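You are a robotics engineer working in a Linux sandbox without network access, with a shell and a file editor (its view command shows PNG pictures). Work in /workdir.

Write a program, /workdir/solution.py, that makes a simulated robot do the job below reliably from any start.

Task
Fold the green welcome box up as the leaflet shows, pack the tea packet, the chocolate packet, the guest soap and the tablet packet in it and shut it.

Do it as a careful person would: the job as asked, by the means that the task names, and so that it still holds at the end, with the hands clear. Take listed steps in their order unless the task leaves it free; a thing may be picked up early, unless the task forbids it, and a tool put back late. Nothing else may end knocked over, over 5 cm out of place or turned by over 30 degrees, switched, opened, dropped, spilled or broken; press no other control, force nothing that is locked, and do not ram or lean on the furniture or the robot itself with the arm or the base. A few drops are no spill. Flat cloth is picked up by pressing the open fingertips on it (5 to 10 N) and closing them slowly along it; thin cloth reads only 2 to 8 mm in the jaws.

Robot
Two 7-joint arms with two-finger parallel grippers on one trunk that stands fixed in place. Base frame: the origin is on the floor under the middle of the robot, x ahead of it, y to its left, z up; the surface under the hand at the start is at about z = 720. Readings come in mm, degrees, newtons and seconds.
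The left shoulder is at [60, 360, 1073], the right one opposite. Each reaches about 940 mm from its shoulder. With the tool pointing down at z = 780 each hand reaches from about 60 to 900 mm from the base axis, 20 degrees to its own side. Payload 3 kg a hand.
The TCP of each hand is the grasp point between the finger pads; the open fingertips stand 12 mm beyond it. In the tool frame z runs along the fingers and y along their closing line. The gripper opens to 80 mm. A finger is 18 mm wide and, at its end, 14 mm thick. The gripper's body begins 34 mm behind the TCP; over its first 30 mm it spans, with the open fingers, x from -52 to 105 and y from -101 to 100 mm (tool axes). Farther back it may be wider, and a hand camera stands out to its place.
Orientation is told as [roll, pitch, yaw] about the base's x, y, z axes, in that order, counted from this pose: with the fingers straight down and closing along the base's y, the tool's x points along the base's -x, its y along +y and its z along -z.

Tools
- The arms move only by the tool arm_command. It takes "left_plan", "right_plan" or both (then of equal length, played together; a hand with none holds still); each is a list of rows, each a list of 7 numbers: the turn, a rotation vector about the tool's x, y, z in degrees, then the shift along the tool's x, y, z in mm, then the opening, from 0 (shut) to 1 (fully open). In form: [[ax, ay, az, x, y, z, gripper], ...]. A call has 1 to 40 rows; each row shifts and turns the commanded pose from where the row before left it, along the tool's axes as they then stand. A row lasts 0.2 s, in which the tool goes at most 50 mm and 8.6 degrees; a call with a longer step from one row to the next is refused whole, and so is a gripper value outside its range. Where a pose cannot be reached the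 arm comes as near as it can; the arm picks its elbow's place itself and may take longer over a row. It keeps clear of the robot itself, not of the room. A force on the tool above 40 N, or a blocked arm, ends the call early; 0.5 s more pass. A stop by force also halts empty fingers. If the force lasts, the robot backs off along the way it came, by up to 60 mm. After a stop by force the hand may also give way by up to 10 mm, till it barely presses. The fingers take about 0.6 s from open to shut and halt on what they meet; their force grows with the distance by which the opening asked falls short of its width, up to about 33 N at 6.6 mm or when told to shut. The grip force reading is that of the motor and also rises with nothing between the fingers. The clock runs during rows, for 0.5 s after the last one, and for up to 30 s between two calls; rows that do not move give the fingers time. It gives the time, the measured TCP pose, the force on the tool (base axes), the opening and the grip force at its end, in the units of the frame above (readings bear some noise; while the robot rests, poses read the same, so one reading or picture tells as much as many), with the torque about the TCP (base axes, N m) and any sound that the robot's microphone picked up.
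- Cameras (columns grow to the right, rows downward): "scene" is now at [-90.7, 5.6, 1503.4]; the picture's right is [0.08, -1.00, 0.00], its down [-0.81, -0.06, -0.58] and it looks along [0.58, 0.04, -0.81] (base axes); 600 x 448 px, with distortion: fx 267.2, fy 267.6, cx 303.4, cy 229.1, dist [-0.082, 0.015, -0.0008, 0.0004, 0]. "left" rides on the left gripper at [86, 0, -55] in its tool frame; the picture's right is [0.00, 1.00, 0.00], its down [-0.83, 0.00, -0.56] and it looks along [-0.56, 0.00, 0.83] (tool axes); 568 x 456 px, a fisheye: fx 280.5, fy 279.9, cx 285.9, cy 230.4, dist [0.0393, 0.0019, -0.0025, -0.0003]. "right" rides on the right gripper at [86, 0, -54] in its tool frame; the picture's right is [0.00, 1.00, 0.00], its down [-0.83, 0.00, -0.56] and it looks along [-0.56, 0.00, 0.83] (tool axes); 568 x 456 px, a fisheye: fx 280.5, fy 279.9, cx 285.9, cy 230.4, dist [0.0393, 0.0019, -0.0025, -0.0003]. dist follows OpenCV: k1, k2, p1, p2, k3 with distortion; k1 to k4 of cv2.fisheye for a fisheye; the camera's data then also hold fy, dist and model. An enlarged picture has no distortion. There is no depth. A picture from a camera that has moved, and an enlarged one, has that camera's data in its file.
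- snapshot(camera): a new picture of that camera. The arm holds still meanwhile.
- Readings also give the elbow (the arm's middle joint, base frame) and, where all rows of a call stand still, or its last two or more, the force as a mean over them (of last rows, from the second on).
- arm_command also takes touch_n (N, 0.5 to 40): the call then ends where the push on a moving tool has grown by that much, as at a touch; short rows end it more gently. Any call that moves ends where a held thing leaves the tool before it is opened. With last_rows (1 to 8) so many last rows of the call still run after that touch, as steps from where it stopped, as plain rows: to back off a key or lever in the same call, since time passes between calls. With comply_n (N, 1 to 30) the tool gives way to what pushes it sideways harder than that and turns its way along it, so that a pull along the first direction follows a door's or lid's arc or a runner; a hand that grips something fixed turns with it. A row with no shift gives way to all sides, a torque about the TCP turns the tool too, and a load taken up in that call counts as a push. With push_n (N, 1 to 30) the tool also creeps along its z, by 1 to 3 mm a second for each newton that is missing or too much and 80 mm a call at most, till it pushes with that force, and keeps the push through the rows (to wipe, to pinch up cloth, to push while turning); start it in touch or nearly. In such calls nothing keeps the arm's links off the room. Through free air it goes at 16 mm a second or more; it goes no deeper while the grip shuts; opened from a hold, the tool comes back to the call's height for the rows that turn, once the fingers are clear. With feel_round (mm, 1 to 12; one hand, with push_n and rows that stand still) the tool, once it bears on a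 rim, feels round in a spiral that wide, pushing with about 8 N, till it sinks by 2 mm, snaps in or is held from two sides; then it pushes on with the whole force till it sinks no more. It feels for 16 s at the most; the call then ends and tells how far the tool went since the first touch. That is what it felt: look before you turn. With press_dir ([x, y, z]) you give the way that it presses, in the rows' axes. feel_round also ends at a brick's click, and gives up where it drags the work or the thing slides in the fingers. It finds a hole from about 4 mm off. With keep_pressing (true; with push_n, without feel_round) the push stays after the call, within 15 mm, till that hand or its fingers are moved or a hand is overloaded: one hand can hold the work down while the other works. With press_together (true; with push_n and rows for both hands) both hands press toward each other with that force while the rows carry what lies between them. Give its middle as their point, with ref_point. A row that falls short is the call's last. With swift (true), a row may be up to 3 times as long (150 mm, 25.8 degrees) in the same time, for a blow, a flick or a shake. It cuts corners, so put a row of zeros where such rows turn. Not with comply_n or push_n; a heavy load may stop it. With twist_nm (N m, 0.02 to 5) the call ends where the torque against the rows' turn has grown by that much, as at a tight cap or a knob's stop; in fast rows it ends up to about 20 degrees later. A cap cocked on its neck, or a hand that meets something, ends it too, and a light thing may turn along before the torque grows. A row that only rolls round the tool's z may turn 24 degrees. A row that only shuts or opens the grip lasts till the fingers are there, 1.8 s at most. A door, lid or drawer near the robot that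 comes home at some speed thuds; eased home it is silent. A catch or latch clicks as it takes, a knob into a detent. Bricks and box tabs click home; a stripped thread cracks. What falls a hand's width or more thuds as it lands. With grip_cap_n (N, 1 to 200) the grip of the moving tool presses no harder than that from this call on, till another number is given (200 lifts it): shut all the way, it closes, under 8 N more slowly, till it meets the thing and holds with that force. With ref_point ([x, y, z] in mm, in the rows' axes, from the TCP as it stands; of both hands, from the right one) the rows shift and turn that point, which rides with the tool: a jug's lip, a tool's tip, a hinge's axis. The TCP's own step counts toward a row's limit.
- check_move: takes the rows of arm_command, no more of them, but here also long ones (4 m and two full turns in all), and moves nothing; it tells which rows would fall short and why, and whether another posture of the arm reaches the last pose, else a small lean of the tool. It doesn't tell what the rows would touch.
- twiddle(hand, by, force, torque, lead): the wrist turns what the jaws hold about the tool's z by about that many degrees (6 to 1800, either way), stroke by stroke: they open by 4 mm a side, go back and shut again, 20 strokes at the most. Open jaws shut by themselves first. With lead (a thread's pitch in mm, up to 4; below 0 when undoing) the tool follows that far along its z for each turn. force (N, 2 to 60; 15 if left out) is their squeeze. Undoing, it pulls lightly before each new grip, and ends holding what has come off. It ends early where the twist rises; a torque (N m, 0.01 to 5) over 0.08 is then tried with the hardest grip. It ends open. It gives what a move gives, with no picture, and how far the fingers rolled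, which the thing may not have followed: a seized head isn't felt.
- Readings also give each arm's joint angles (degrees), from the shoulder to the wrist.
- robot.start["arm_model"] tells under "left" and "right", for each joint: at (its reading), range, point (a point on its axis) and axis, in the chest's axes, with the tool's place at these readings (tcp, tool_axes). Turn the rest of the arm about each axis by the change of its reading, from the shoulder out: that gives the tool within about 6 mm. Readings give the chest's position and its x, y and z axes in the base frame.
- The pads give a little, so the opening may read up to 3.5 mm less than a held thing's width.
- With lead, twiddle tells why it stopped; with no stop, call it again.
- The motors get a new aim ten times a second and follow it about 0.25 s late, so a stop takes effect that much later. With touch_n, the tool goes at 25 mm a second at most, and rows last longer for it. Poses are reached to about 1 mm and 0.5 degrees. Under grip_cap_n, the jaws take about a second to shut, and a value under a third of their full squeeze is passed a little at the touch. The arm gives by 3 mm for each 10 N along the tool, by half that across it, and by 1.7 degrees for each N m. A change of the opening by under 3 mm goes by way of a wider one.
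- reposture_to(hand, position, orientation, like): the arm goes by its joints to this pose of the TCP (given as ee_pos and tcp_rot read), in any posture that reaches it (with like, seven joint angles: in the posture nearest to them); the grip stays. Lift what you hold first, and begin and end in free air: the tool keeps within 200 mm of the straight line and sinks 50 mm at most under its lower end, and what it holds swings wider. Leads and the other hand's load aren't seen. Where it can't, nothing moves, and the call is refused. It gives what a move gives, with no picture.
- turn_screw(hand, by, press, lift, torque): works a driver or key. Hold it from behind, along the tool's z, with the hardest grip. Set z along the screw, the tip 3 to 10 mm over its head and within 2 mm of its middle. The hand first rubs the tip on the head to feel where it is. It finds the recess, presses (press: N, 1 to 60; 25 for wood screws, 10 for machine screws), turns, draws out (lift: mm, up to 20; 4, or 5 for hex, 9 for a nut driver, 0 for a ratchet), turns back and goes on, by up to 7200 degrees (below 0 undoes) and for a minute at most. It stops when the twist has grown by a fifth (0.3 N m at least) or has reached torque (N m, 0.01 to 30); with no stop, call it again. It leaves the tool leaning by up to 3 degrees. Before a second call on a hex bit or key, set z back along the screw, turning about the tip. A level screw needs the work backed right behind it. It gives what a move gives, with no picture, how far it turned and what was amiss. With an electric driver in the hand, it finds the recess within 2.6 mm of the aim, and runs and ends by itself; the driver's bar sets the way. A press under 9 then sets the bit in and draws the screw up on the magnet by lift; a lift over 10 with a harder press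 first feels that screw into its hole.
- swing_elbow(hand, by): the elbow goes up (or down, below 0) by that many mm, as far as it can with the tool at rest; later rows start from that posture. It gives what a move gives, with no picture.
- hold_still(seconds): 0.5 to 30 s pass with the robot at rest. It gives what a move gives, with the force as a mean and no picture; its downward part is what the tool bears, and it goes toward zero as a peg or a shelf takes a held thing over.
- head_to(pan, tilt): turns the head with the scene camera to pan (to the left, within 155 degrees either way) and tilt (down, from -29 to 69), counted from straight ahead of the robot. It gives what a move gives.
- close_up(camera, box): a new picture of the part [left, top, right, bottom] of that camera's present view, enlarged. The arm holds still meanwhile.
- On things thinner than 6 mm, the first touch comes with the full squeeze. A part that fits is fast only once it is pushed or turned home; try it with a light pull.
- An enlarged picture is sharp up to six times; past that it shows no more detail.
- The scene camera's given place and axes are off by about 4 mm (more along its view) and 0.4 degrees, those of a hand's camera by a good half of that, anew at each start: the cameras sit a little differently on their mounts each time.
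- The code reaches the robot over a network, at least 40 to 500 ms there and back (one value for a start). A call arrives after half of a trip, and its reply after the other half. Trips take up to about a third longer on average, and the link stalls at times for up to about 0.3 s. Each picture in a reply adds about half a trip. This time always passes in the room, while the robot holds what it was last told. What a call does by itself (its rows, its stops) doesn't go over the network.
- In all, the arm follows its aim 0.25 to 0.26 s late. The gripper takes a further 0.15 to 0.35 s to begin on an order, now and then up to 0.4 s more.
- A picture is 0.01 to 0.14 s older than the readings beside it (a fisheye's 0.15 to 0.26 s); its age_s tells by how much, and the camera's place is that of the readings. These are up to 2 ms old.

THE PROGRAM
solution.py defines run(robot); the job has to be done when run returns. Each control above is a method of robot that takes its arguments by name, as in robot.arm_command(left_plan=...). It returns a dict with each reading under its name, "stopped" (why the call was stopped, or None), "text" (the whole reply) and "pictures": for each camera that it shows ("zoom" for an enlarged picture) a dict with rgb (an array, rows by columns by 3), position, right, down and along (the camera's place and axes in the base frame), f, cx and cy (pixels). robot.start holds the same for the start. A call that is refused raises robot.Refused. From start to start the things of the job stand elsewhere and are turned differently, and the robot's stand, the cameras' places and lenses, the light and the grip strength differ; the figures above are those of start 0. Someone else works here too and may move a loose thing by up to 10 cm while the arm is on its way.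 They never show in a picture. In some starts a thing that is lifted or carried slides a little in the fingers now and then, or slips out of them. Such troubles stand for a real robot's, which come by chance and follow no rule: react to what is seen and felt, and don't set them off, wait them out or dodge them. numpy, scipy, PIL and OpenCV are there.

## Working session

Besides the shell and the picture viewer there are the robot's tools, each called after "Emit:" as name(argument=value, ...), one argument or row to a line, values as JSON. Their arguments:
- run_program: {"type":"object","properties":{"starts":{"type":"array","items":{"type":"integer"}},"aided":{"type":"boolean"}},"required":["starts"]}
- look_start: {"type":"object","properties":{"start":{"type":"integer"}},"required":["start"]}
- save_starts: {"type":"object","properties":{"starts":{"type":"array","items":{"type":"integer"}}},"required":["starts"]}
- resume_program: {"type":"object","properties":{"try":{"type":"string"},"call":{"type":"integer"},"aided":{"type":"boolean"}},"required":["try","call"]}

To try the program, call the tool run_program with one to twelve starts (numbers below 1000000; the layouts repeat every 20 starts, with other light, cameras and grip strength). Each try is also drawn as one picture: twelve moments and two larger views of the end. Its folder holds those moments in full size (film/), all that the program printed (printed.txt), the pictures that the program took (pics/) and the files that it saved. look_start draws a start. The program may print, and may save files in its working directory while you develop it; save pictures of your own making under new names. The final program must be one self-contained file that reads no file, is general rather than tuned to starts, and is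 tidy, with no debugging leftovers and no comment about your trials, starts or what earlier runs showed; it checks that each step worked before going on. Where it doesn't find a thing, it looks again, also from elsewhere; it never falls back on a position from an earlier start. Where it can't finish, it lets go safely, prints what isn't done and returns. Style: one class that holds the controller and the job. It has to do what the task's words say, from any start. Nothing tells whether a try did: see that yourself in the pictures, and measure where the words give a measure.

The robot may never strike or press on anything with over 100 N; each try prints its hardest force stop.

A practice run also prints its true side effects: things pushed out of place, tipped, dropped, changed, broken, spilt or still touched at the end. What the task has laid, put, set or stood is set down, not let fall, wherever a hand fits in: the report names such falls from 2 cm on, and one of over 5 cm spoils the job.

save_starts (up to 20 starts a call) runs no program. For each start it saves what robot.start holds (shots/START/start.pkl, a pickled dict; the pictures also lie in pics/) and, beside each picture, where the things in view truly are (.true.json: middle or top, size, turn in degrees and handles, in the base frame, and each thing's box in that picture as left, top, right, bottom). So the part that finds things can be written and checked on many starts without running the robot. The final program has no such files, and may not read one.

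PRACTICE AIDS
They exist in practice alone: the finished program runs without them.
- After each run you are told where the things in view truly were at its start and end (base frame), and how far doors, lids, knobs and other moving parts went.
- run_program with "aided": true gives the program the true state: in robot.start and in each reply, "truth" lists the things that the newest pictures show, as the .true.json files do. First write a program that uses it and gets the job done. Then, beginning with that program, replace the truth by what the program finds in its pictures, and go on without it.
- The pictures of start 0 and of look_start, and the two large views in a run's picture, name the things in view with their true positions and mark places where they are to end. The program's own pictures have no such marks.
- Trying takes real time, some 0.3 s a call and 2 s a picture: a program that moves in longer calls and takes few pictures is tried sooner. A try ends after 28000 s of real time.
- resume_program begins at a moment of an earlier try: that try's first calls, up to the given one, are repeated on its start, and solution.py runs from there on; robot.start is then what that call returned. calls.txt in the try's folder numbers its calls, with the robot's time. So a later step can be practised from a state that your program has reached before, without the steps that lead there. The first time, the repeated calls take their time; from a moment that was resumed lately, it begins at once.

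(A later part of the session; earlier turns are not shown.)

```bash
cd /workdir/dev; cat lib.py kin.py arm0.py common.py
```

```text
import numpy as np, pickle, cv2
from PIL import Image
from scipy.spatial.transform import Rotation as Rot, Slerp
np.set_printoptions(precision=1,suppress=True,linewidth=200)
_log=open('log.txt','w') if __name__!='lib' else None
_print=print
def print(*a):
    _print(*a,file=_log,flush=True)
R0=np.diag([-1.,1,-1])
def rx(a): return Rot.from_euler('x',a,degrees=True).as_matrix()
def ry(a): return Rot.from_euler('y',a,degrees=True).as_matrix()
def rz(a): return Rot.from_euler('z',a,degrees=True).as_matrix()
def rpy(r,p,y): return rz(y)@ry(p)@rx(r)@R0
def A(*a): return np.array(a,float)
L,Rr='left','right'
class Bot:
    def __init__(s,robot):
        s.r=robot; s.last=robot.start; s.cmd={}; s.g={}; s.n=0; s.k=0; s.truth={}
        for h in (L,Rr):
            s.sync(h); s.g[h]=min(1,max(0,s.last[h+'_grip_width']/80))
            if s.g[h]<.02: s.g[h]=0
        s.note(robot.start)
    def note(s,r):
        if 'left_ee_pos' in r: s.last=r
        s.k+=1
        for t in r.get('truth',[]) or []: s.truth[t['name'].replace('green welcome box ','')]=dict(t,t=s.k)
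        return r
    def meas(s,h): return np.array(s.last[h+'_ee_pos'],float), rpy(*s.last[h+'_tcp_rot'])
    def sync(s,h): s.cmd[h]=s.meas(h)
    def F(s,h): return np.array(s.last[h+'_force'])
    def move(s,paths,v=40,w=8,log=None,**kw):
        """paths: hand -> list of (p,R,g); all lists equally long; v mm per row"""
        rows={h:[] for h in paths}; cur={h:s.cmd[h]+(s.g[h],) for h in paths}; poses={h:[] for h in paths}
        for k in range(max(len(p) for p in paths.values())):
            n=1; tg={}
            for h in paths:
                p,R,g=paths[h][min(k,len(paths[h])-1)]
                p0,Ra,g0=cur[h]
                p=p0 if p is None else np.array(p,float); R=Ra if R is None else R; g=g0 if g is None else g
                tg[h]=(p,R,g)
                n=max(n,int(np.ceil(np.linalg.norm(p-p0)/v-1e-6)),int(np.ceil(np.degrees(Rot.from_matrix(Ra.T@R).magnitude())/w-1e-6)))
            for h in paths:
                p0,Ra,g0=cur[h]; p,R,g=tg[h]; rv=Rot.from_matrix(Ra.T@R).as_rotvec()/n
                Rk=Ra
                for i in range(n):
                    rows[h].append([float(x) for x in (*np.degrees(rv),*(Rk.T@(p-p0)/n),g0+(g-g0)*(i+1)/n)])
                    rows[h][-1][6]=min(1.,max(0.,rows[h][-1][6]))
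                    Rk=Rk@Rot.from_rotvec(rv).as_matrix(); poses[h].append((p0+(p-p0)*(i+1)/n,Rk))
                cur[h]=tg[h]
        N=len(next(iter(rows.values())))
        for i in range(0,N,40):
            r=s.note(s.r.arm_command(**{h+'_plan':rows[h][i:i+40] for h in paths},**kw))
            for h in paths:
                j=min(N,i+40)-1; s.cmd[h]=poses[h][j]; s.g[h]=rows[h][j][6]
            if r['stopped'] or 'push_n' in kw or 'comply_n' in kw:
                for h in paths: s.sync(h)
            if r['stopped']: break
        extra=[l for l in r['text'].split('\n') if l and not l.startswith(('stops so','t:','left_','right_','chest','head pan','left joints','right joints'))]
        if log is not None or extra or r['stopped']:
            print('t%.1f'%r['t'],log or '',*[f"{h[0]} {s.meas(h)[0]} err{s.meas(h)[0]-s.cmd[h][0]} {np.degrees(Rot.from_matrix(s.cmd[h][1].T@s.meas(h)[1]).magnitude()):.1f}d F{s.F(h)} g{r[h+'_grip_width']}" for h in paths],(r['stopped'] or '')[:90].replace('the force on the tool','F'),*[e[:200] for e in extra if e!=r['stopped']])
        return r
    def go(s,h,p=None,R=None,g=None,**kw): return s.move({h:[(p,R,g)]},**kw)
    def by(s,h,d,**kw): return s.go(h,s.cmd[h][0]+np.array(d,float),**kw)
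    def keep(s,r,key,name):
        s.n+=1; p=r['pictures'][key]
        pickle.dump(dict(p,truth=r.get('truth')),open(f'{s.n:02d}_{name}.pkl','wb')); Image.fromarray(p['rgb']).save(f'{s.n:02d}_{name}.png'); return p
    def snap(s,cam,name): return s.keep(s.note(s.r.snapshot(camera=cam)),cam,name)
    def zoom(s,cam,box,name): return s.keep(s.note(s.r.close_up(camera=cam,box=[int(b) for b in box])),'zoom',name)
    def angles(s,*names):
        print('   t%.1f'%s.last['t'],' '.join(''.join(w[:2] for w in k.split())+':%.0f'%t['now'] for k,t in sorted(s.truth.items()) if 'now' in t and t['t']==s.k and (abs(t['now'])>1.3 or k in names)), *[(*t['centre'],t['yaw'],t['tilt']) for k,t in s.truth.items() if k=='green welcome box' and t['t']==s.k])
def project(c,P):
    P=np.atleast_2d(P)-c['position']; x=P@c['right']; y=P@c['down']; z=P@c['along']
    m=c.get('model')
    if m=='fisheye':
        r=np.hypot(x,y); th=np.arctan2(r,z); k=c['dist']; d=th*(1+k[0]*th**2+k[1]*th**4+k[2]*th**6+k[3]*th**8)/np.maximum(r,1e-9); x,y=x*d,y*d
    else:
        x,y=x/z,y/z
        if m=='radial':
            k1,k2,p1,p2,k3=c['dist']; r2=x*x+y*y; d=1+k1*r2+k2*r2**2+k3*r2**3
            x,y=x*d+2*p1*x*y+p2*(r2+2*x*x),y*d+p1*(r2+2*y*y)+2*p2*x*y
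    return np.c_[c['f']*x+c['cx'],c.get('fy',c['f'])*y+c['cy']]
def lookat(campos,target,up=(0,0,1)):
    """tool pose whose camera stands at campos and looks at target"""
    al=np.array(target,float)-campos; al/=np.linalg.norm(al)
    dn=np.array(up,float); dn=dn-al*(dn@al); dn/=np.linalg.norm(dn); rt=np.cross(dn,al)
    C=np.array([[0,1,0],[-.8269,0,-.5625],[-.5625,0,.8269]]).T
    R=np.c_[rt,dn,al]@C.T; R=Rot.from_matrix(R).as_matrix()
    return np.array(campos,float)-R@A(86,0,-55),R

class Box:
    def __init__(s,x,y,yaw): s.o=A(x,y,720); s.R=rz(yaw); s.yaw=yaw
    def P(s,u,v,z): return s.o+s.R@A(u,v,z)
    def T(s,yaw=0,roll=0,pitch=0): return s.R@ry(pitch)@rx(roll)@rz(yaw)@R0
    def pose(s,tip,R,off=(0,0,12)): return s.P(*tip)-R@np.array(off,float),R
def zoomat(b,P,half,name,cam='scene'):
    if not hasattr(b,'scene'): b.scene=b.r.start['pictures'].get('scene') or b.r.snapshot(camera='scene')['pictures']['scene']
    c=b.scene
    q=project(c,P)[0]; return b.zoom(cam,[q[0]-half,q[1]-half*.75,q[0]+half,q[1]+half*.75],name)
def truebox(b):
    g=[t for k,t in b.truth.items() if 'axis' in t and k in('left outer wall','right outer wall') and t['t']==b.k]
    t=b.truth['green welcome box']; yaw=t['yaw']+90
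    return Box(t['centre'][0],t['centre'][1],yaw)
def still(b,h,n=4,log='still'):
    b.move({h:[(None,None,None)]*n}); r=b.last
    print(log,'L',A(*r.get('left_mean force',[0])),'R',A(*r.get('right_mean force',[0])),b.meas(h)[0],'err',b.meas(h)[0]-b.cmd[h][0],'g',r[h+'_grip_width'])
import numpy as np
from scipy.spatial.transform import Rotation as Rot
class Arm:
    def __init__(s,m,chest=(0,0,1073.)):
        s.q0=np.radians(m['at']); s.ax=np.array(m['axis'],float); s.ax/=np.linalg.norm(s.ax,axis=1)[:,None]
        s.pt=np.array(m['point'],float)+chest; s.p0=np.array(m['tcp'],float)+chest; s.R0=np.array(m['tool_axes'],float).T
        s.lo,s.hi=np.radians(m['range']).T
    def fk(s,q):
        R=np.eye(3); t=np.zeros(3); ax=[]; pt=[]
        Q=Rot.from_rotvec(s.ax*(q-s.q0)[:,None]).as_matrix()
        for i in range(7):
            ax.append(R@s.ax[i]); pt.append(R@s.pt[i]+t)
            t=t+R@(s.pt[i]-Q[i]@s.pt[i]); R=R@Q[i]
        p=R@s.p0+t; ax=np.array(ax); pt=np.array(pt)
        return p,R@s.R0,np.vstack([np.cross(ax,p-pt).T/300,ax.T]),pt
    def ik(s,p,R,q,pull=0.,ref=None,n=40):
        q=np.array(q,float)
        for i in range(n):
            p1,R1,J,_=s.fk(q); e=np.r_[(p-p1)/300,Rot.from_matrix(R@R1.T).as_rotvec()]
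            Ji=J.T@np.linalg.inv(J@J.T+1e-4*np.eye(6)); d=Ji@e
            if pull and i<n-8: d+=(np.eye(7)-Ji@J)@(pull*(ref-q))
            elif np.abs(e).max()<1e-4: break
            q=np.clip(q+d*min(1,.3/max(np.abs(d).max(),1e-9)),s.lo,s.hi)
        return q,np.abs(e).max()
    def margin(s,q): return np.degrees(np.minimum(q-s.lo,s.hi-q))
ARM={'left': {'at': [10.1, -17.53, 8.56, 139.33, 3.03, 58.05, 16.67], 'range': [[-164.0, 164.0], [-99.0, 99.0], [-164.0, 164.0], [6.0, 174.0], [-164.0, 164.0], [-33.0, 179.0], [-209.0, 119.0]], 'point': [[60.0, 360.0, 0.0], [60.0, 360.0, 0.0], [-33.7, 376.7, 301.3], [40.8, 351.0, 325.9], [393.4, 240.8, 192.6], [393.4, 240.8, 192.6], [477.7, 215.6, 85.6]], 'axis': [[0.0, 0.0, -1.0], [0.1754, 0.9845, 0.0], [0.2965, -0.0528, -0.9536], [0.3132, 0.9486, 0.0448], [-0.8129, 0.2434, 0.5292], [0.2868, 0.958, -0.0001], [0.0001, 0.0001, 1.0]], 'slides': [False, False, False, False, False, False, False], 'tcp': [477.7, 215.6, -14.4], 'tool_axes': [[-1.0, -0.0001, 0.0001], [-0.0001, 1.0, -0.0001], [-0.0001, -0.0001, -1.0]]}, 'right': {'at': [9.59, 2.8, 4.83, 128.25, -0.32, 48.95, 14.62], 'range': [[-164.0, 164.0], [-99.0, 99.0], [-164.0, 164.0], [6.0, 174.0], [-164.0, 164.0], [-33.0, 179.0], [-209.0, 119.0]], 'point': [[60.0, -360.0, 0.0], [60.0, -360.0, 0.0], [75.2, -357.4, 315.6], [155.0, -336.9, 311.6], [487.8, -250.6, 121.7], [487.8, -250.6, 121.7], [573.0, -228.4, 14.7]], 'axis': [[0.0, 0.0, 1.0], [-0.1665, 0.986, 0.0], [0.0482, 0.0081, 0.9988], [-0.2489, 0.9685, 0.0041], [0.7298, 0.1904, -0.6566], [-0.2524, 0.9676, 0.0], [0.0001, 0.0, -1.0]], 'slides': [False, False, False, False, False, False, False], 'tcp': [573.0, -228.4, -85.3], 'tool_axes': [[-1.0, 0.0, -0.0001], [0.0, 1.0, 0.0], [0.0001, 0.0, -1.0]]}}
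import numpy as np
import time
S=(None,None,None)
sin=lambda a:np.sin(np.radians(a)); cos=lambda a:np.cos(np.radians(a))
def steps(a,b,d): return np.linspace(a,b,int(np.ceil(abs(b-a)/d))+1)[1:]
def hold(b,h,B,tip,T,off,n=22,g=1,want=(0,0)):
    b.move({h:[B.pose((tip[0],tip[1],7),T,off)+(g,)]})
    b.by(h,[0,0,-12],v=2,touch_n=3); a=T[:,2]
    F=B.R@A(*want,0)+A(0,0,-n); d=F+(F@a)*a; d/=np.linalg.norm(d); pd=list(T.T@d)
    b.move({h:[S]*3},push_n=float(F@d),keep_pressing=True,log='press',press_dir=pd)
    for k in range(2):
        e=(F+b.F(h))*A(1,1,0)
        if np.linalg.norm(e)<2.5: break
        b.move({h:[(b.cmd[h][0]+e/7,None,None),S,S]},v=.5,push_n=float(F@d),keep_pressing=True,log='trim',press_dir=pd)
def joints(b): print('   J',b.last['left_joint angles'],b.last['right_joint angles'])
def rowsfor(start,poses):
    p0,Ra=start[:2]; out=[]
    for q in poses:
        p,R=q[:2]; g=q[2] if len(q)>2 and q[2] is not None else 1
        out.append([float(x) for x in (*np.degrees(Rot.from_matrix(Ra.T@R).as_rotvec()),*(Ra.T@(p-p0)),g)]); p0,Ra=p,R
    return out
def check(b,paths):
    return b.r.check_move(**{h+'_plan':rowsfor(b.cmd[h],paths[h]) for h in paths})
def press(b,h,B,n=22,want=(-4,0)):
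    b.sync(h); T=b.cmd[h][1]; a=T[:,2]
    F=B.R@A(*want,0)+A(0,0,-n); d=F+(F@a)*a; d/=np.linalg.norm(d); pd=list(T.T@d)
    b.move({h:[S]*3},push_n=float(F@d),keep_pressing=True,log='press',press_dir=pd)
def Rv(ax,a): return Rot.from_rotvec(np.radians(a)*np.array(ax,float)).as_matrix()
def edge_lift(b,P,B,e,n,T0,side,N,h1,path,between=None,W=44,bias=2.5,end=-2):
    """e: edge point (u,v) midway between fingers; n inward unit (u,v); side: +-1, lateral side of corner 1 along t=z x n; path: [(inward,height)] of the edge"""
    n=B.R@A(*n,0); t=np.cross([0,0,1.],n)*side; up=A(0,0,1); hw=W/2+14
    sx=np.sign(n@T0[:,0]); sy=np.sign(t@T0[:,1]); c1=A(9*sx,hw*sy,12); c2=A(9*sx,-hw*sy,12)
    E=B.P(*e,0); g=W/80
    def R(roll,yaw): return Rv(np.cross(t,n),yaw)@Rv(np.cross(t,up),roll)@Rv(np.cross(up,n),1)@T0
    def pose(c,p,roll,yaw): Q=R(roll,yaw); return (p-Q@c,Q,g)
    p1=E+hw*t-4*n
    b.move({P:[pose(c1,p1+25*up,-1.5,bias)]}); b.sync(P); b.move({P:[pose(c1,p1+3*up,-1.5,bias),S]},v=10); b.sync(P)
    b.by(P,[0,0,-8],v=.8,touch_n=1.5)
    if between: between()
    b.by(P,2*n+.3*up,v=1); pd=list(b.cmd[P][1].T@n)
    b.move({P:[S]*5},push_n=N,press_dir=pd,log='push'); b.angles()
    p1=b.cmd[P][0]+b.cmd[P][1]@c1; print('corner1',B.R.T@(p1-B.o)); rho=np.degrees(np.arcsin((h1-1.5)/(2*hw)))
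    hs=[q[1] for q in path]; ins=[q[0] for q in path]; d1=np.interp(h1,hs,ins)
    w=[pose(c1,p1+up*h1*s+n*d1*s*s,-1.5+(rho+1.5)*s,bias) for s in steps(0,1,.25)]
    b.move({P:w},push_n=N,press_dir=pd,log='lift1',v=3); b.angles(); p1=b.cmd[P][0]+b.cmd[P][1]@c1
    w=[pose(c1,p1,rho,end+2)]; p2=w[-1][0]+w[-1][1]@c2
    w.append(pose(c2,p2,rho,end))
    b.move({P:w},push_n=N,press_dir=pd,log='hand',w=2); b.angles()
    p2=b.cmd[P][0]+b.cmd[P][1]@c2; print('corner2',B.R.T@(p2-B.o),b.F(Rr))
    return p2,lambda p,roll=rho,yaw=end:pose(c2,p,roll,yaw),rho
def chain(a,rel,ls):
    th=np.cumsum([a]+list(rel)); return A(sum(l*cos(x) for l,x in zip(ls,th)),sum(l*sin(x) for l,x in zip(ls,th))),th[-1]
def mp(B,sg,tip,lu=0,lv=0,yaw=0,off=(0,0,12),g=None):
    R=B.R@ry(lu)@rx(-sg*lv)@rz(sg*yaw)@R0
    return B.pose((tip[0],sg*tip[1],tip[2]),R,(off[0],sg*off[1],off[2]))+(g,)
def side_pt(a,b,c,r):
    (s,z),th=chain(a,(b,c),(59.1,6.75,r)); return 98.3+s+1.5*sin(th),1.5+z-1.5*cos(th)
def side_tip(a,b,c,ov,lv,L=55):
    if a+b+c>=90-lv: return side_pt(a,b,c,L-ov)
    v,z=side_pt(a,b,c,L); return v-ov*sin(lv),z-ov*cos(lv)
def roll_path(B,sg,a0=40,u=-12):
    out=[]
    for a,b,c,r,lv in [(a0-8,0,0,43,20),(a0+10,4,4,43,20),(65,8,8,43,20),(80,10,10,43,20),(92,12,12,43,20),(92,30,15,43,20),(92,45,18,47,20)]:
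        out.append(mp(B,sg,(u,*side_tip(a,b,c,55-r,lv)),0,lv,0,(0,-26-14,12),52/80))
    for b,c,r,lv in [(60,20,39,20),(70,30,41,17),(80,40,42,10),(88,50,42,3),(90,65,41,0),(90,78,40,0),(90,90,40,0)]:
        v,z=side_pt(90,b,c,r); w=(99.8-v)/cos(lv)
        out.append(mp(B,sg,(u,v,z),0,lv,0,(0,-w/2,12),w/80))
    return out
def repost0(b,h,pose,like):
    e=Rot.from_matrix(pose[1]@R0.T).as_euler('xyz',degrees=True)
    r=b.note(b.r.reposture_to(hand=h,position=[float(x) for x in pose[0]],orientation=[float(x) for x in e],like=[float(x) for x in like])); b.sync(h)
    print('repost',h,r[h+'_joint angles'],b.meas(h)[0]-pose[0],r['stopped'] or '')
    if r['stopped']: raise RuntimeError('reposture stopped')
def track(a,q,poses):
    p0,Ra=a.fk(q)[:2]
    for p,R in poses:
        rv=Rot.from_matrix(Ra.T@R).as_rotvec(); n=int(max(np.linalg.norm(p-p0)/10,np.degrees(np.linalg.norm(rv))/3))+1
        for t in np.arange(1,n+1)/n: q,e=a.ik(p0+(p-p0)*t,Ra@Rot.from_rotvec(rv*t).as_matrix(),q,n=6)
        p0,Ra=p,R
    return q
def home(b,h):
    sg=1 if h==L else -1; b.sync(h); p=b.cmd[h][0]; st=A(480,330*sg,980)
    if np.linalg.norm(p-st)>10: b.move({h:[(A(p[0],p[1],max(p[2],880)),None,None),(st,None,None)]},v=50)
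    return st
def repost(b,h,pose,like):
    if not hasattr(b,'arm'): b.arm={k:Arm(ARM[k]) for k in (L,Rr)}
    a=b.arm[h]; q1,e=a.ik(*pose[:2],np.radians(like)); st=home(b,h); up=A(*pose[0][:2],max(880,pose[0][2]))
    q=track(a,q1,[(up,pose[1]),(st,pose[1])])
    repost0(b,h,(st,pose[1]),np.degrees(q))
    b.move({h:[(up,pose[1],None),(pose[0],pose[1],None)]},v=50); print('   J',b.last[h+'_joint angles'],np.degrees(q1).round(),'elbow',b.last[h+'_elbow'])
```

```bash
cd /workdir/dev; cat steps.py
```

```text
BACK_EAR=[(76,190,45,0,35,-75),(76,136,30,0,35,-75),(52,140,28,0,30,-74),(38,136,31,0,29,-67),(26,126,32,0,27,-56),(18,113,32,0,23,-44),(15,97,32,-1,20,-32),(17,82,32,-4,17,-20),(25,66,35,-8,20,-8)]
FRONT_EAR=[(-85,175,50,-18,30,20),(-82,131,28,-18,30,20),(-62.6,129.6,31.7,-15,30,18.5),(-50.7,124.8,34.5,-11,30,16.5),(-41,116,36.7,-7,30,13),(-31,105,38,-3,30,5),(-20,93,38,0,30,0),(-19,80,37.6,0,30,0),(-26,67,36.3,0,30,0)]
HAND={1:L,-1:Rr}
def fork(B,sg,u,v,z,lu,lv,yaw): return mp(B,sg,(u,v,z),lu,lv,yaw,(0,40,12),1)
def pinch_pose(B,sg,a,r,g,v=45): return mp(B,sg,(-56.5-r*cos(a),v,1.5+r*sin(a)),a-90,10,-90,g=g)
def unpress(b,h,dz=10):
    z=b.meas(h)[0][2]+dz
    for k in range(3):
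        b.sync(h); r=b.go(h,A(*b.meas(h)[0][:2],z),v=3)
        if not r['stopped']: break
    b.sync(h)
def side_hold(b,B,sg):
    h=HAND[sg]; p=mp(B,sg,(0,190,80),0,20,-90,(9,0,12),1)
    repost(b,h,p,[10,35,15,145,-50,0,-30])
    hold(b,h,B,(0,sg*190),p[1],(9,0,12),n=24)
def ears(b,B,sg):
    h=HAND[sg]; F=lambda w:fork(B,sg,*w)
    b.go(h,g=1); repost(b,h,F((76,215,90,0,35,-75)),[50,22,-36,142,79,47,-132])
    r=b.move({h:[F(w) for w in BACK_EAR]},v=14,log='be'); b.note(b.r.hold_still(seconds=3)); b.angles(); joints(b)
    b.move({h:[F(w) for w in BACK_EAR[:-5:-1]]+[F((26,150,50,0,27,-56)),F((10,180,110,0,27,-30)),F((-85,180,90,-18,30,20))]},v=25,log='out'); b.angles(); b.sync(h); joints(b)
    r=b.move({h:[F(w) for w in FRONT_EAR]},v=14,log='fe'); b.note(b.r.hold_still(seconds=3)); b.angles(); joints(b)
    b.move({h:[F(w) for w in FRONT_EAR[:-4:-1]]+[F((-22,120,42,0,30,0)),F((-22,150,110,0,20,0))]},v=25,log='out'); b.angles(); b.sync(h)
def front_pinch(b,B,sg,a=70):
    h=HAND[sg]; b.go(h,g=.5); repost(b,h,pinch_pose(B,sg,a,95,.5),[-15,22,47,147,-70,12,5])
    b.move({h:[pinch_pose(B,sg,a,24,.5),S]},v=15); b.sync(h);b.move({h:[pinch_pose(B,sg,a,24,.5),S]},v=15); b.go(h,g=0,log='pinch'); b.angles()
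def side_lift(b,B,sg,N=5,h1=15,top=92):
    P,H=HAND[sg],HAND[-sg]; nm='left' if sg>0 else 'right'
    repost(b,P,mp(B,sg,(0,245,110),0,0,-90),[-20,30,35,145,-50,20,-30])
    ls=(59.1,6.75,55); ed=lambda a:chain(a,A(.8,.8)*min(a,14),ls)[0]
    aa=np.arange(0,30.1,1.); path=[(120.85-ed(a)[0],ed(a)[1]) for a in aa]
    p2,pose,rho=edge_lift(b,P,B,(-11,sg*219.2),(0,-sg),B.T(-90*sg),sg,N,h1,path,between=lambda:press(b,H,B,14,(0,0)),W=22,bias=8,end=2)
    c2=A(-9,-25,12); q=B.R.T@(p2-B.o)*A(1,sg,1); ov=17-q[2]
    al0=np.degrees(np.arctan2(15.5,q[1]-98.3)); r0=np.hypot(15.5,q[1]-98.3); print(q,al0,r0)
    def pt(al):
        r=r0-np.interp(al,[al0,25],[0,3]); lu=np.interp(al,[25,60],[rho,22])
        return mp(B,sg,(q[0],98.3+r*cos(al),1.5+r*sin(al)-ov),-lu,0,-92,c2)
    a0=al0
    for a in (25,45,70,top):
        r=b.move({P:[pt(t) for t in steps(a0,a,3)]},v=12,log=f'to{a}'); b.angles(); a0=a
        if r['stopped'] or b.truth[nm+' outer wall']['now']<4: return
    b.note(b.r.hold_still(seconds=3)); b.angles()
    b.move({P:[pt(t) for t in steps(top,45,8)]},v=25,log='back'); b.angles(); b.by(P,[10,30*sg,30]); b.angles(); joints(b)
def swing_front(b,B,sg,a,n=14):
    h=HAND[sg]; b.move({h:[S]*3},push_n=3,press_dir=list(b.cmd[h][1].T@A(0,0,-1)))
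    b.move({h:[pinch_pose(B,sg,a,24,0),S]},v=3,w=4,log='swing'); b.sync(h); b.move({h:[pinch_pose(B,sg,a,24,0),S]},v=3,w=4); press(b,h,B,n,(0,0)); b.angles()
def wall_pose(B,sg,a,r,g,v=73): return mp(B,sg,(-56.5-r*cos(a),v,1.5+r*sin(a)),a-90,15,90,g=g)
def wall_pinch(b,B,sg,a=70):
    h=HAND[sg]; b.go(h,g=.45); repost(b,h,wall_pose(B,sg,a,115,.45,75),[-35,35,68,150,-102,35,-152])
    b.move({h:[wall_pose(B,sg,a,26,.45,68),S]},v=15); b.sync(h); b.move({h:[wall_pose(B,sg,a,26,.45,68),S]},v=15)
    b.go(h,g=.09); b.move({h:[wall_pose(B,sg,a,21,.09,70),wall_pose(B,sg,a,21,.09,76),S]},v=2,log='hook'); b.angles()
    b.move({h:[wall_pose(B,sg,a,21,.09,74.5),wall_pose(B,sg,a,10,.09,74.5)]},v=1,touch_n=2,log='palm'); b.angles()
    b.go(h,g=0,log='pinch'); b.angles(); p,R=b.meas(h); q=B.R.T@(p+R@A(0,0,12)-B.o); r=np.hypot(q[0]+56.5,q[2]-1.5); print('r',r,q); return r,q[1]*sg
def release(b,h,g=.45):
    b.move({h:[S]*3},push_n=3,press_dir=list(b.cmd[h][1].T@A(0,0,-1))); b.go(h,g=g); b.sync(h); b.go(h,b.cmd[h][0]-80*b.cmd[h][1][:,2],v=15); b.angles()
def roll(b,B,sg):
    P=HAND[sg]; W=roll_path(B,sg,45,-10)
    b.go(P,g=W[0][2]); repost(b,P,(W[0][0]+A(0,15*sg,30),W[0][1]),[39,22,-20,144,76,27,-52])
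    b.move({P:W[:1]},v=15); b.sync(P)
    for i,j in ((1,5),(5,8),(8,10),(10,12),(12,14)):
        r=b.move({P:[w for w in W[i:j]]+[S]*2},v=8,log=f'W{j}'); b.angles()
        if r['stopped']: return
    b.move({P:[S]*8},push_n=15,log='palm'); b.angles()
    b.go(P,g=0,log='shut'); b.angles()
    b.go(P,g=.5); b.angles(); b.by(P,[0,0,70]); b.angles()
def roll2(b,B,sg,u=-10):
    P=HAND[sg]; W=roll_path(B,sg,45,u)
    b.go(P,g=W[0][2]); repost(b,P,(W[0][0]+A(0,15*sg,30),W[0][1]),[39,22,-20,144,76,27,-52])
    b.move({P:W[:1]},v=15); b.sync(P)
    for i,j in ((1,8),(8,10)):
        r=b.move({P:[w for w in W[i:j]]+[S]*2},v=8,log=f'W{j}'); b.angles()
    for w,z in ((36,36),(27,33),(19,30),(12,27)):
        r=b.move({P:[mp(B,sg,(u,99.8,z),0,0,0,(0,w/2,12),w/80),S,S]},v=4,w=4,log=f'sq{w}',grip_cap_n=15); b.angles()
        if r['stopped'] or r[P+'_grip_width']>w+4: break
def clamp(b,B,sg,n,f,u=-10):
    P=HAND[sg]; b.sync(P)
    for k in range(2):
        w=b.last[P+'_grip_width']; z=b.meas(P)[0][2]-732
        b.move({P:[mp(B,sg,(u,99.8,z),0,0,0,(0,w/2,12),0)]+[(None,None,0)]*3},v=3,grip_cap_n=f); b.sync(P)
        if abs(b.last[P+'_grip_width']-w)<1.5: break
    b.move({P:[S]*6},push_n=n,keep_pressing=True,log='palm'); b.angles()
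def brace(b,B,sg,r,v):
    H,P=HAND[sg],HAND[-sg]
    b.move({H:[wall_pose(B,sg,84,r,0,v),S]},v=3,w=4,log='swing'); b.angles()
    b.go(P,g=0); repost(b,P,mp(B,-sg,(60,200,260)),[20,15,10,130,0,40,20])
    b.move({P:[mp(B,-sg,(160,50,260)),mp(B,-sg,(160,50,190))]}); b.move({P:[mp(B,-sg,(52,50,195)),S]},v=15); b.angles()
    b.move({H:[wall_pose(B,sg,93.5,r,0,v),S,S]},v=3,w=3,log='swing'); b.angles(); print(b.last[H+'_wrist_torque'])
    press(b,H,B,14,(0,0)); b.angles(); print(b.last[H+'_wrist_torque'])
    b.move({P:[mp(B,-sg,(100,50,195))]},v=8); b.angles(); b.move({P:[mp(B,-sg,(110,50,260)),mp(B,-sg,(0,200,260))]}); b.angles(); print(b.last[H+'_wrist_torque'])
def roll3(b,B,sg):
    P=HAND[sg]; W=roll_path(B,sg,45,-10)
    b.go(P,g=W[0][2]); repost(b,P,(W[0][0]+A(0,15*sg,30),W[0][1]),[39,22,-20,144,76,27,-52])
    b.move({P:W[:1]},v=15); b.sync(P)
    for i,j in ((1,8),(8,11),(11,14)):
        r=b.move({P:[w for w in W[i:j]]+[S]},v=10,log=f'W{j}'); b.angles()
    b.move({P:[S]*8},push_n=15,log='palm'); b.angles()
    b.move({P:[S]*8},push_n=25,log='palm'); b.angles()
    b.move({P:[S]*3},push_n=3); b.go(P,g=.6); b.angles(); b.by(P,[0,0,70]); b.angles()
def wing_pose(B,sg,e,rho,z=116,lv=62,yaw=-90,w=40,turn=0):
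    R=B.R@rz(sg*turn)@rx(-sg*lv)@rz(sg*yaw)@R0; k=-np.sign(yaw)
    y=w/2+(14 if e>90+turn else 0)
    return B.pose((56.5-rho*sin(e)+1.5*cos(e),sg*(87+rho*cos(e)+1.5*sin(e)),z),R,(-9*k,sg*k*y,12))+(w/80,)
WINGP=[(-25,40,0),(0,36,0),(20,36,0),(40,36,4),(60,36,10),(80,36,16),(100,36,22),(110,37,26),(120,28,28),(134,28,28)]
def roll4(b,B,sg,a0=45,u=-10):
    P=HAND[sg]; W=roll_path(B,sg,a0,u)
    b.go(P,g=W[0][2]); repost(b,P,(W[0][0]+A(0,15*sg,30),W[0][1]),[-23,25,36,149,41,8,-31])
    b.move({P:W[:1]},v=15); b.sync(P)
    for i,j in ((1,8),(8,11)):
        r=b.move({P:[w for w in W[i:j]]+[S]},v=10,log=f'W{j}'); b.angles()
    def pz(w,z,lv,g): return mp(B,sg,(u,99.8,z),0,lv,0,(0,w/2,12),g)
    r=b.move({P:[pz(31,22,0,31/80),S,pz(24,22,0,24/80)]},v=4,log='down'); b.angles()
    for k in range(5):
        w=b.last[P+'_grip_width']
        if w<11.5: break
        w=min(w,20); z=b.meas(P)[0][2]-732 if k else 24
        r=b.move({P:[pz(w,z,0,0),S,pz(w-2,z+1,4,0),S,pz(w-3,z+1,0,0),S]},v=3,w=2,log=f'rock{k}'); b.angles()
    b.sync(P); w=b.last[P+'_grip_width']
    b.move({P:[pz(w,b.meas(P)[0][2]-732,0,0),S,S]},grip_cap_n=12,log='cap'); b.angles()
    b.move({P:[S]*10},push_n=28,log='palm'); b.angles()
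    b.move({P:[S]*3},push_n=3); b.go(P,g=.6,grip_cap_n=200); b.angles(); b.by(P,[0,0,70]); b.angles()
def pp(B,sg,r,g,v=62,lv=22): return mp(B,sg,(-56.5,v,1.5+r),0,lv,-90,g=g)
def plain_pinch(b,B,sg,r=32,n=14):
    h=HAND[sg]; b.go(h,g=.45); repost(b,h,pp(B,sg,100,.45),[-11,18,50,150,39,6,-92])
    b.move({h:[pp(B,sg,r+8,.45),S]},v=15); b.sync(h); b.move({h:[pp(B,sg,r,.45),S]},v=15); b.angles()
    b.go(h,g=0,log='pinch'); b.angles()
    if n: press(b,h,B,n,(0,0)); b.angles()
def flap_pose(B,sg,th,r,g,v=63,lv=62,yaw=90): return mp(B,sg,(56.5-r*sin(th),v,170+r*cos(th)),-th,lv,yaw,g=g)
def lid_pt(phi,th,r): return 56.5-109.5*sin(phi)-r*sin(phi+th)+1.5*cos(phi+th),60.5+109.5*cos(phi)+r*cos(phi+th)+1.5*sin(phi+th)
def lid_pose(B,sg,phi,th,r,tilt=15,v=0,g=.5):
    u,z=lid_pt(phi,th,r); return mp(B,sg,(u,v,z),-tilt,0,0,(-9,0,12),g)
def wing(b,B,sg,first=True):
    h=HAND[sg]; W=[wing_pose(B,sg,e,rho,turn=t,yaw=90) for e,rho,t in WINGP]; b.go(h,g=.5); p=(W[0][0]+A(0,50*sg,20),W[0][1],.5)
    if first: repost(b,h,p,[24,20,-13,135,85,62,30])
    else: b.move({h:[p]})
    b.move({h:[W[0],S]},v=15); b.sync(h)
    r=b.move({h:W[1:]+[S]},v=10,log='wing'); b.angles()
    b.note(b.r.hold_still(seconds=3))
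    b.move({h:W[:2:-1]},v=20); b.by(h,[0,60*sg,30]); b.angles()
def flap(b,B,sg,top=95):
    h=HAND[sg]; b.go(h,g=.55); F=lambda t,g,v=63,r=33:flap_pose(B,sg,t,r,g,v)
    repost(b,h,F(0,.55,120,50),[24,8,-13,137,81,61,41])
    b.move({h:[F(0,.55),S]},v=15); b.go(h,g=0,log='pinch'); b.angles()
    b.move({h:[F(t,0) for t in steps(0,top,8)]+[S]*3},log='flap'); b.angles()
    b.move({h:[F(t,0) for t in steps(top,52,8)]+[F(52,.4),S,F(52,.4,120,50)]},v=20,log='back'); b.angles()
def boxok(b,B):
    t=b.truth['green welcome box']
    if np.linalg.norm(A(*t['centre'][:2])-B.o[:2])>6: raise RuntimeError('box moved')
def pack(b,B,name,sg,z0):
    h=HAND[sg]; t=b.truth[name]; c=A(*t['centre']); l,w,hh=t['size']; yaw=(t['yaw']*sg+110)%180-110; R=rz(sg*yaw)@R0; g=min(1,(w+22)/80)
    tip=lambda p,z:A(p[0],p[1],720+z+12)
    via=B.P(-30,300*sg,0)
    b.move({h:[(tip(via,150),None,None),(tip(c,150),R,g),(tip(c,hh-11),R,g),S]},v=45); b.go(h,g=0,grip_cap_n=20,log='grip')
    V=58-w/2; T=B.P(-3,V*sg,0); R2=B.T(0); z=max(z0+hh-11+1,19.5)
    b.move({h:[(tip(c,130),R,0),(tip(via,130),R2,0),(tip(B.P(-20,V*sg,0),130),R2,0),(tip(T,100),R2,0),(tip(T,z+8),R2,0)]},v=40); b.go(h,tip(T,z-3*(z>20)),v=3,touch_n=2,log='set')
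    b.go(h,g=(w+6)/80,grip_cap_n=200); b.move({h:[(tip(T,80),R2,None),(tip(B.P(-25,V*sg,0),130),R2,None)]}); print(b.truth[name]); b.angles(); boxok(b,B)
def close(b,B,sg):
    h=HAND[sg]; Lp=lambda *w,**k:lid_pose(B,sg,*w,**k); b.go(h,g=.5)
    p=Lp(0,50,42); repost(b,h,(p[0]+A(0,0,30),p[1]),[55,10,-14,133,-17,27,56])
    b.move({h:[p]},v=10)
    for W in ([(2,65,42),(5,80,42)],[(8,95,42),(12,108,42)],[(17,112,42)],[(22,112,42)],[(28,112,42)],[(36,112,42),(44,112,42)],[(52,112,41),(58,112,40)],[(63,112,38),(67,110,38)]):
        r=b.move({h:[Lp(*w) for w in W]+[S]},v=8,log=str(W[-1])); b.angles()
        if r['stopped'] or abs(b.truth['lid']['now']-W[-1][0])>15: return False
    zoomat(b,B.P(0,0,60),60,'entry')
    E=lambda u,z,t:mp(B,sg,(u,0,z),-t,0,0,(-9,0,12),.5)
    for w in ((-62,60,5),(-62,45,0),(-62,30,0),(-62,19,0)):
        r=b.move({h:[E(*w),S]},v=6,log=str(w)); b.angles()
    b.note(b.r.hold_still(seconds=3)); b.by(h,[-10,0,80],v=15); b.angles(); b.note(b.r.hold_still(seconds=5)); b.angles()
RIM=[40,13,-7,147,138,29,-159]
def rim_pose(B,sg,z,u=-38,lv=45,turn=30):
    R=B.R@rz(sg*turn)@rx(-sg*lv)@rz(-sg*90)@R0
    return B.pose((u,sg*95,z),R,(9,0,12))+(0,)
def rim_hold(b,B,sg,n=18):
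    h=HAND[sg]; b.go(h,g=0); p=rim_pose(B,sg,85); repost(b,h,(p[0]+A(-20,40*sg,0),p[1]),RIM)
    b.move({h:[rim_pose(B,sg,69),S]},v=15); b.sync(h); b.by(h,[0,0,-12],v=2,touch_n=2,log='rim'); press(b,h,B,n,(0,0)); b.angles()
def rim_off(b,sg):
    h=HAND[sg]; b.move({h:[S]*3},push_n=3,press_dir=list(b.cmd[h][1].T@A(0,0,-1))); b.by(h,[0,0,8],v=4); b.sync(h); b.by(h,[-20,50*sg,30]); b.angles()
def lid_R(phi): return ry(-phi)
def lid_xyz(phi,l,s,v): return A(56.5-l*sin(phi)-s*cos(phi),v,60.5+l*cos(phi)-s*sin(phi))
def corner_pose(B,sg,phi,l,v=85.5,s=17,w=30,dl=30,lv=62):
    R=B.R@ry(-phi)@rz(-sg*dl)@rx(-sg*lv)@rz(sg*90)@R0
    return B.pose(lid_xyz(phi,l,s,sg*v),R,(9,sg*w/2,12))+(w/80,)
def boxnow(b):
    t=b.truth['green welcome box']; return Box(*t['centre'][:2],t['yaw']+90)
def guide(b,B,end=62):
    C=lambda sg,*w,**k:corner_pose(B,sg,*w,**k)
    for sg in (1,-1):
        h=HAND[sg]; b.go(h,g=30/80); repost(b,h,C(sg,0,100,135),[42,34,-37,117,70,92,26])
    both=lambda W,**k:b.move({HAND[sg]:[C(sg,*w) if w else S for w in W] for sg in (1,-1)},**k)
    both([(0,88,104),None],v=15); b.sync(L); b.sync(Rr); b.angles('lid')
    both([(0,88,104),(0,82,85.5),None],v=5,log='sq'); b.angles('lid')
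    for W in ([(5,80),(10,78),(15,77)],[(20,76),(25,76),(30,76)],[(36,76),(42,77),(48,78)],[(55,79),(end,80)]):
        r=both(W+[None],v=8,log=str(W[-1])); b.angles('lid')
        if r['stopped']: return
    b.note(b.r.hold_still(seconds=2))
    both([(end,80,100),(end-8,85,130),None],v=8); b.angles('lid')
    b.note(b.r.hold_still(seconds=3)); b.angles('lid')
def mid_pose(B,sg,r,w,gap): return mp(B,sg,(-55+gap,38,1.5+r),0,0,-90,(0,w/2,12),w/80)
def mid_pinch(b,B,sg,n=12):
    h=HAND[sg]; P=lambda *w:mid_pose(B,sg,*w); b.go(h,g=1); repost(b,h,P(110,80,-10),[22,13,18,148,16,14,-65])
    b.move({h:[P(70,80,7),P(46,80,7),S]},v=15); b.sync(h); b.move({h:[P(44,18,7.5),S]},v=8); b.angles()
    b.go(h,g=0,log='pinch'); b.angles()
    press(b,h,B,n,(0,0)); b.angles()
def mid_off(b,B,sg):
    h=HAND[sg]; P=lambda *w:mid_pose(B,sg,*w); b.move({h:[S]*3},push_n=3,press_dir=list(b.cmd[h][1].T@A(0,0,-1))); b.go(h,g=18/80); b.sync(h)
    b.move({h:[P(46,18,7.5),P(46,80,10),S,P(70,80,10),P(110,80,-10)]},v=8); b.by(h,[0,200*sg,0]); b.angles()
CL=[30,14,-18,138,88,56,34]
def clamp_pose(B,sg,phi,l,v=84,s=3,dl=-4,lv=55):
    R=B.R@ry(-np.interp(phi,[0,25,75],[0,25,35]))@rz(-sg*dl)@rx(-sg*lv)@rz(sg*90)@R0
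    return B.pose(lid_xyz(phi,l,s,sg*v),R,(9,0,12))+(0,)
def guide2(b,B,end=70):
    C=lambda sg,*w,**k:clamp_pose(B,sg,*w,**k)
    for sg in (1,-1):
        h=HAND[sg]; b.go(h,g=0); repost(b,h,C(sg,0,100,135),CL)
    both=lambda W,**k:b.move({HAND[sg]:[C(sg,*w) if w else S for w in W] for sg in (1,-1)},**k)
    both([(0,93,104),None],v=15); b.sync(L); b.sync(Rr); b.angles('lid')
    both([(0,93,104),(0,93,84),None],v=4,log='sq'); b.angles('lid')
    for W in ([(2,91),(8,89.5),(15,89)],[(22,88.5),(30,88)],[(38,88),(46,88)],[(54,88),(62,88)],[(end,88)]):
        r=both(W+[None],v=8,log=str(W[-1])); b.angles('lid')
        if r['stopped']: return
    b.note(b.r.hold_still(seconds=3))
    both([(end,88,100),(end-8,90,130),None],v=8); b.angles('lid')
    b.note(b.r.hold_still(seconds=3)); b.angles('lid')
def stop_pose(B,sg,u,z,lv=15,lu=30): return B.pose((u,0*sg,z),B.R@rx(-sg*lv)@ry(lu)@rz(180)@R0,(-9,0,12))+(1,)
def backstop(b,B,sg):
    h=HAND[sg]; b.go(h,g=1); repost(b,h,stop_pose(B,sg,85,130),[-13,50,48,99,-8,64,-142])
    b.move({h:[stop_pose(B,sg,66,44),S]},v=20); b.sync(h); b.move({h:[stop_pose(B,sg,58.5,44),S]},v=4); b.angles()
def tuck(b,B,sg,f0,t0):
    h=HAND[sg]; Lp=lambda *w,**k:lid_pose(B,sg,*w,v=22,g=.3,**k); b.go(h,g=.3)
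    p=Lp(f0,t0,42); repost(b,h,(p[0]+A(0,0,30),p[1]),[42,5,2,147,-32,20,74])
    b.move({h:[p]},v=10)
    for W in ([(46,52,42),(50,65,42)],[(53,80,42)],[(55,92,41),(56,102,40)],[(58,112,39)],[(62,113,38)],[(66,112,38)]):
        r=b.move({h:[Lp(*w) for w in W]+[S]},v=6,log=str(W[-1])); b.angles()
        if r['stopped'] or abs(b.truth['lid']['now']-W[-1][0])>12: return False
    E=lambda u,z,t:mp(B,sg,(u,22,z),-t,0,0,(-9,0,12),.3)
    for w in ((-52,62,5),(-61,60,3),(-62,45,0),(-62,30,0),(-62,19,0)):
        r=b.move({h:[E(*w),S]},v=6,log=str(w)); b.angles()
    b.note(b.r.hold_still(seconds=3)); b.by(h,[-10,0,80],v=15); b.angles(); b.note(b.r.hold_still(seconds=5)); b.angles()
def tuck_R(B,sg,tw,lv=24): return B.R@rz(sg*tw)@rx(-sg*lv)@ry(-np.interp(tw,[13,29],[7,0]))@R0
def tuck_pose(B,sg,phi,th,r=31,tw=13):
    R=tuck_R(B,sg,tw); u,z=lid_pt(phi,th,r); n=B.R@A(cos(phi+th),0,sin(phi+th)); p,_=B.pose((u,25*sg,z),R,(-9,40*sg,12))
    return p+n*max(0,-14*sg*(R[:,1]@n)),R,1
def top_pose(B,sg,phi,tw,dz=0):
    return B.pose((59.5-109.5*sin(phi),-45*sg,62+109.5*cos(phi)+dz),tuck_R(B,sg,tw),(0,-40*sg,12))+(1,)
def tuck2(b,B,sg,f0,t0):
    h=HAND[sg]; Lp=lambda *w:tuck_pose(B,sg,*w); b.go(h,g=1)
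    p=Lp(f0,t0); repost(b,h,(p[0]+A(0,0,30),p[1]),TK)
    b.move({h:[p]},v=10)
    for W in ([(46,52),(50,65)],[(53,80)],[(55,92),(56,104)],[(58,114)],[(63,116)],[(69,114)]):
        r=b.move({h:[Lp(*w) for w in W]+[S]},v=6,log=str(W[-1])); b.angles()
        if r['stopped'] or abs(b.truth['lid']['now']-W[-1][0])>12: return False
    for w in ((69,21),(70,29),(76,29),(83,29),(90,29),(90,29,-4)):
        r=b.move({h:[top_pose(B,sg,*w),S]},v=6,w=4,log=str(w)); b.angles()
    b.note(b.r.hold_still(seconds=4)); b.by(h,[-10,0,80],v=15); b.angles(); b.note(b.r.hold_still(seconds=5)); b.angles()
TK=[66,8,-14,144,55,7,13]
```

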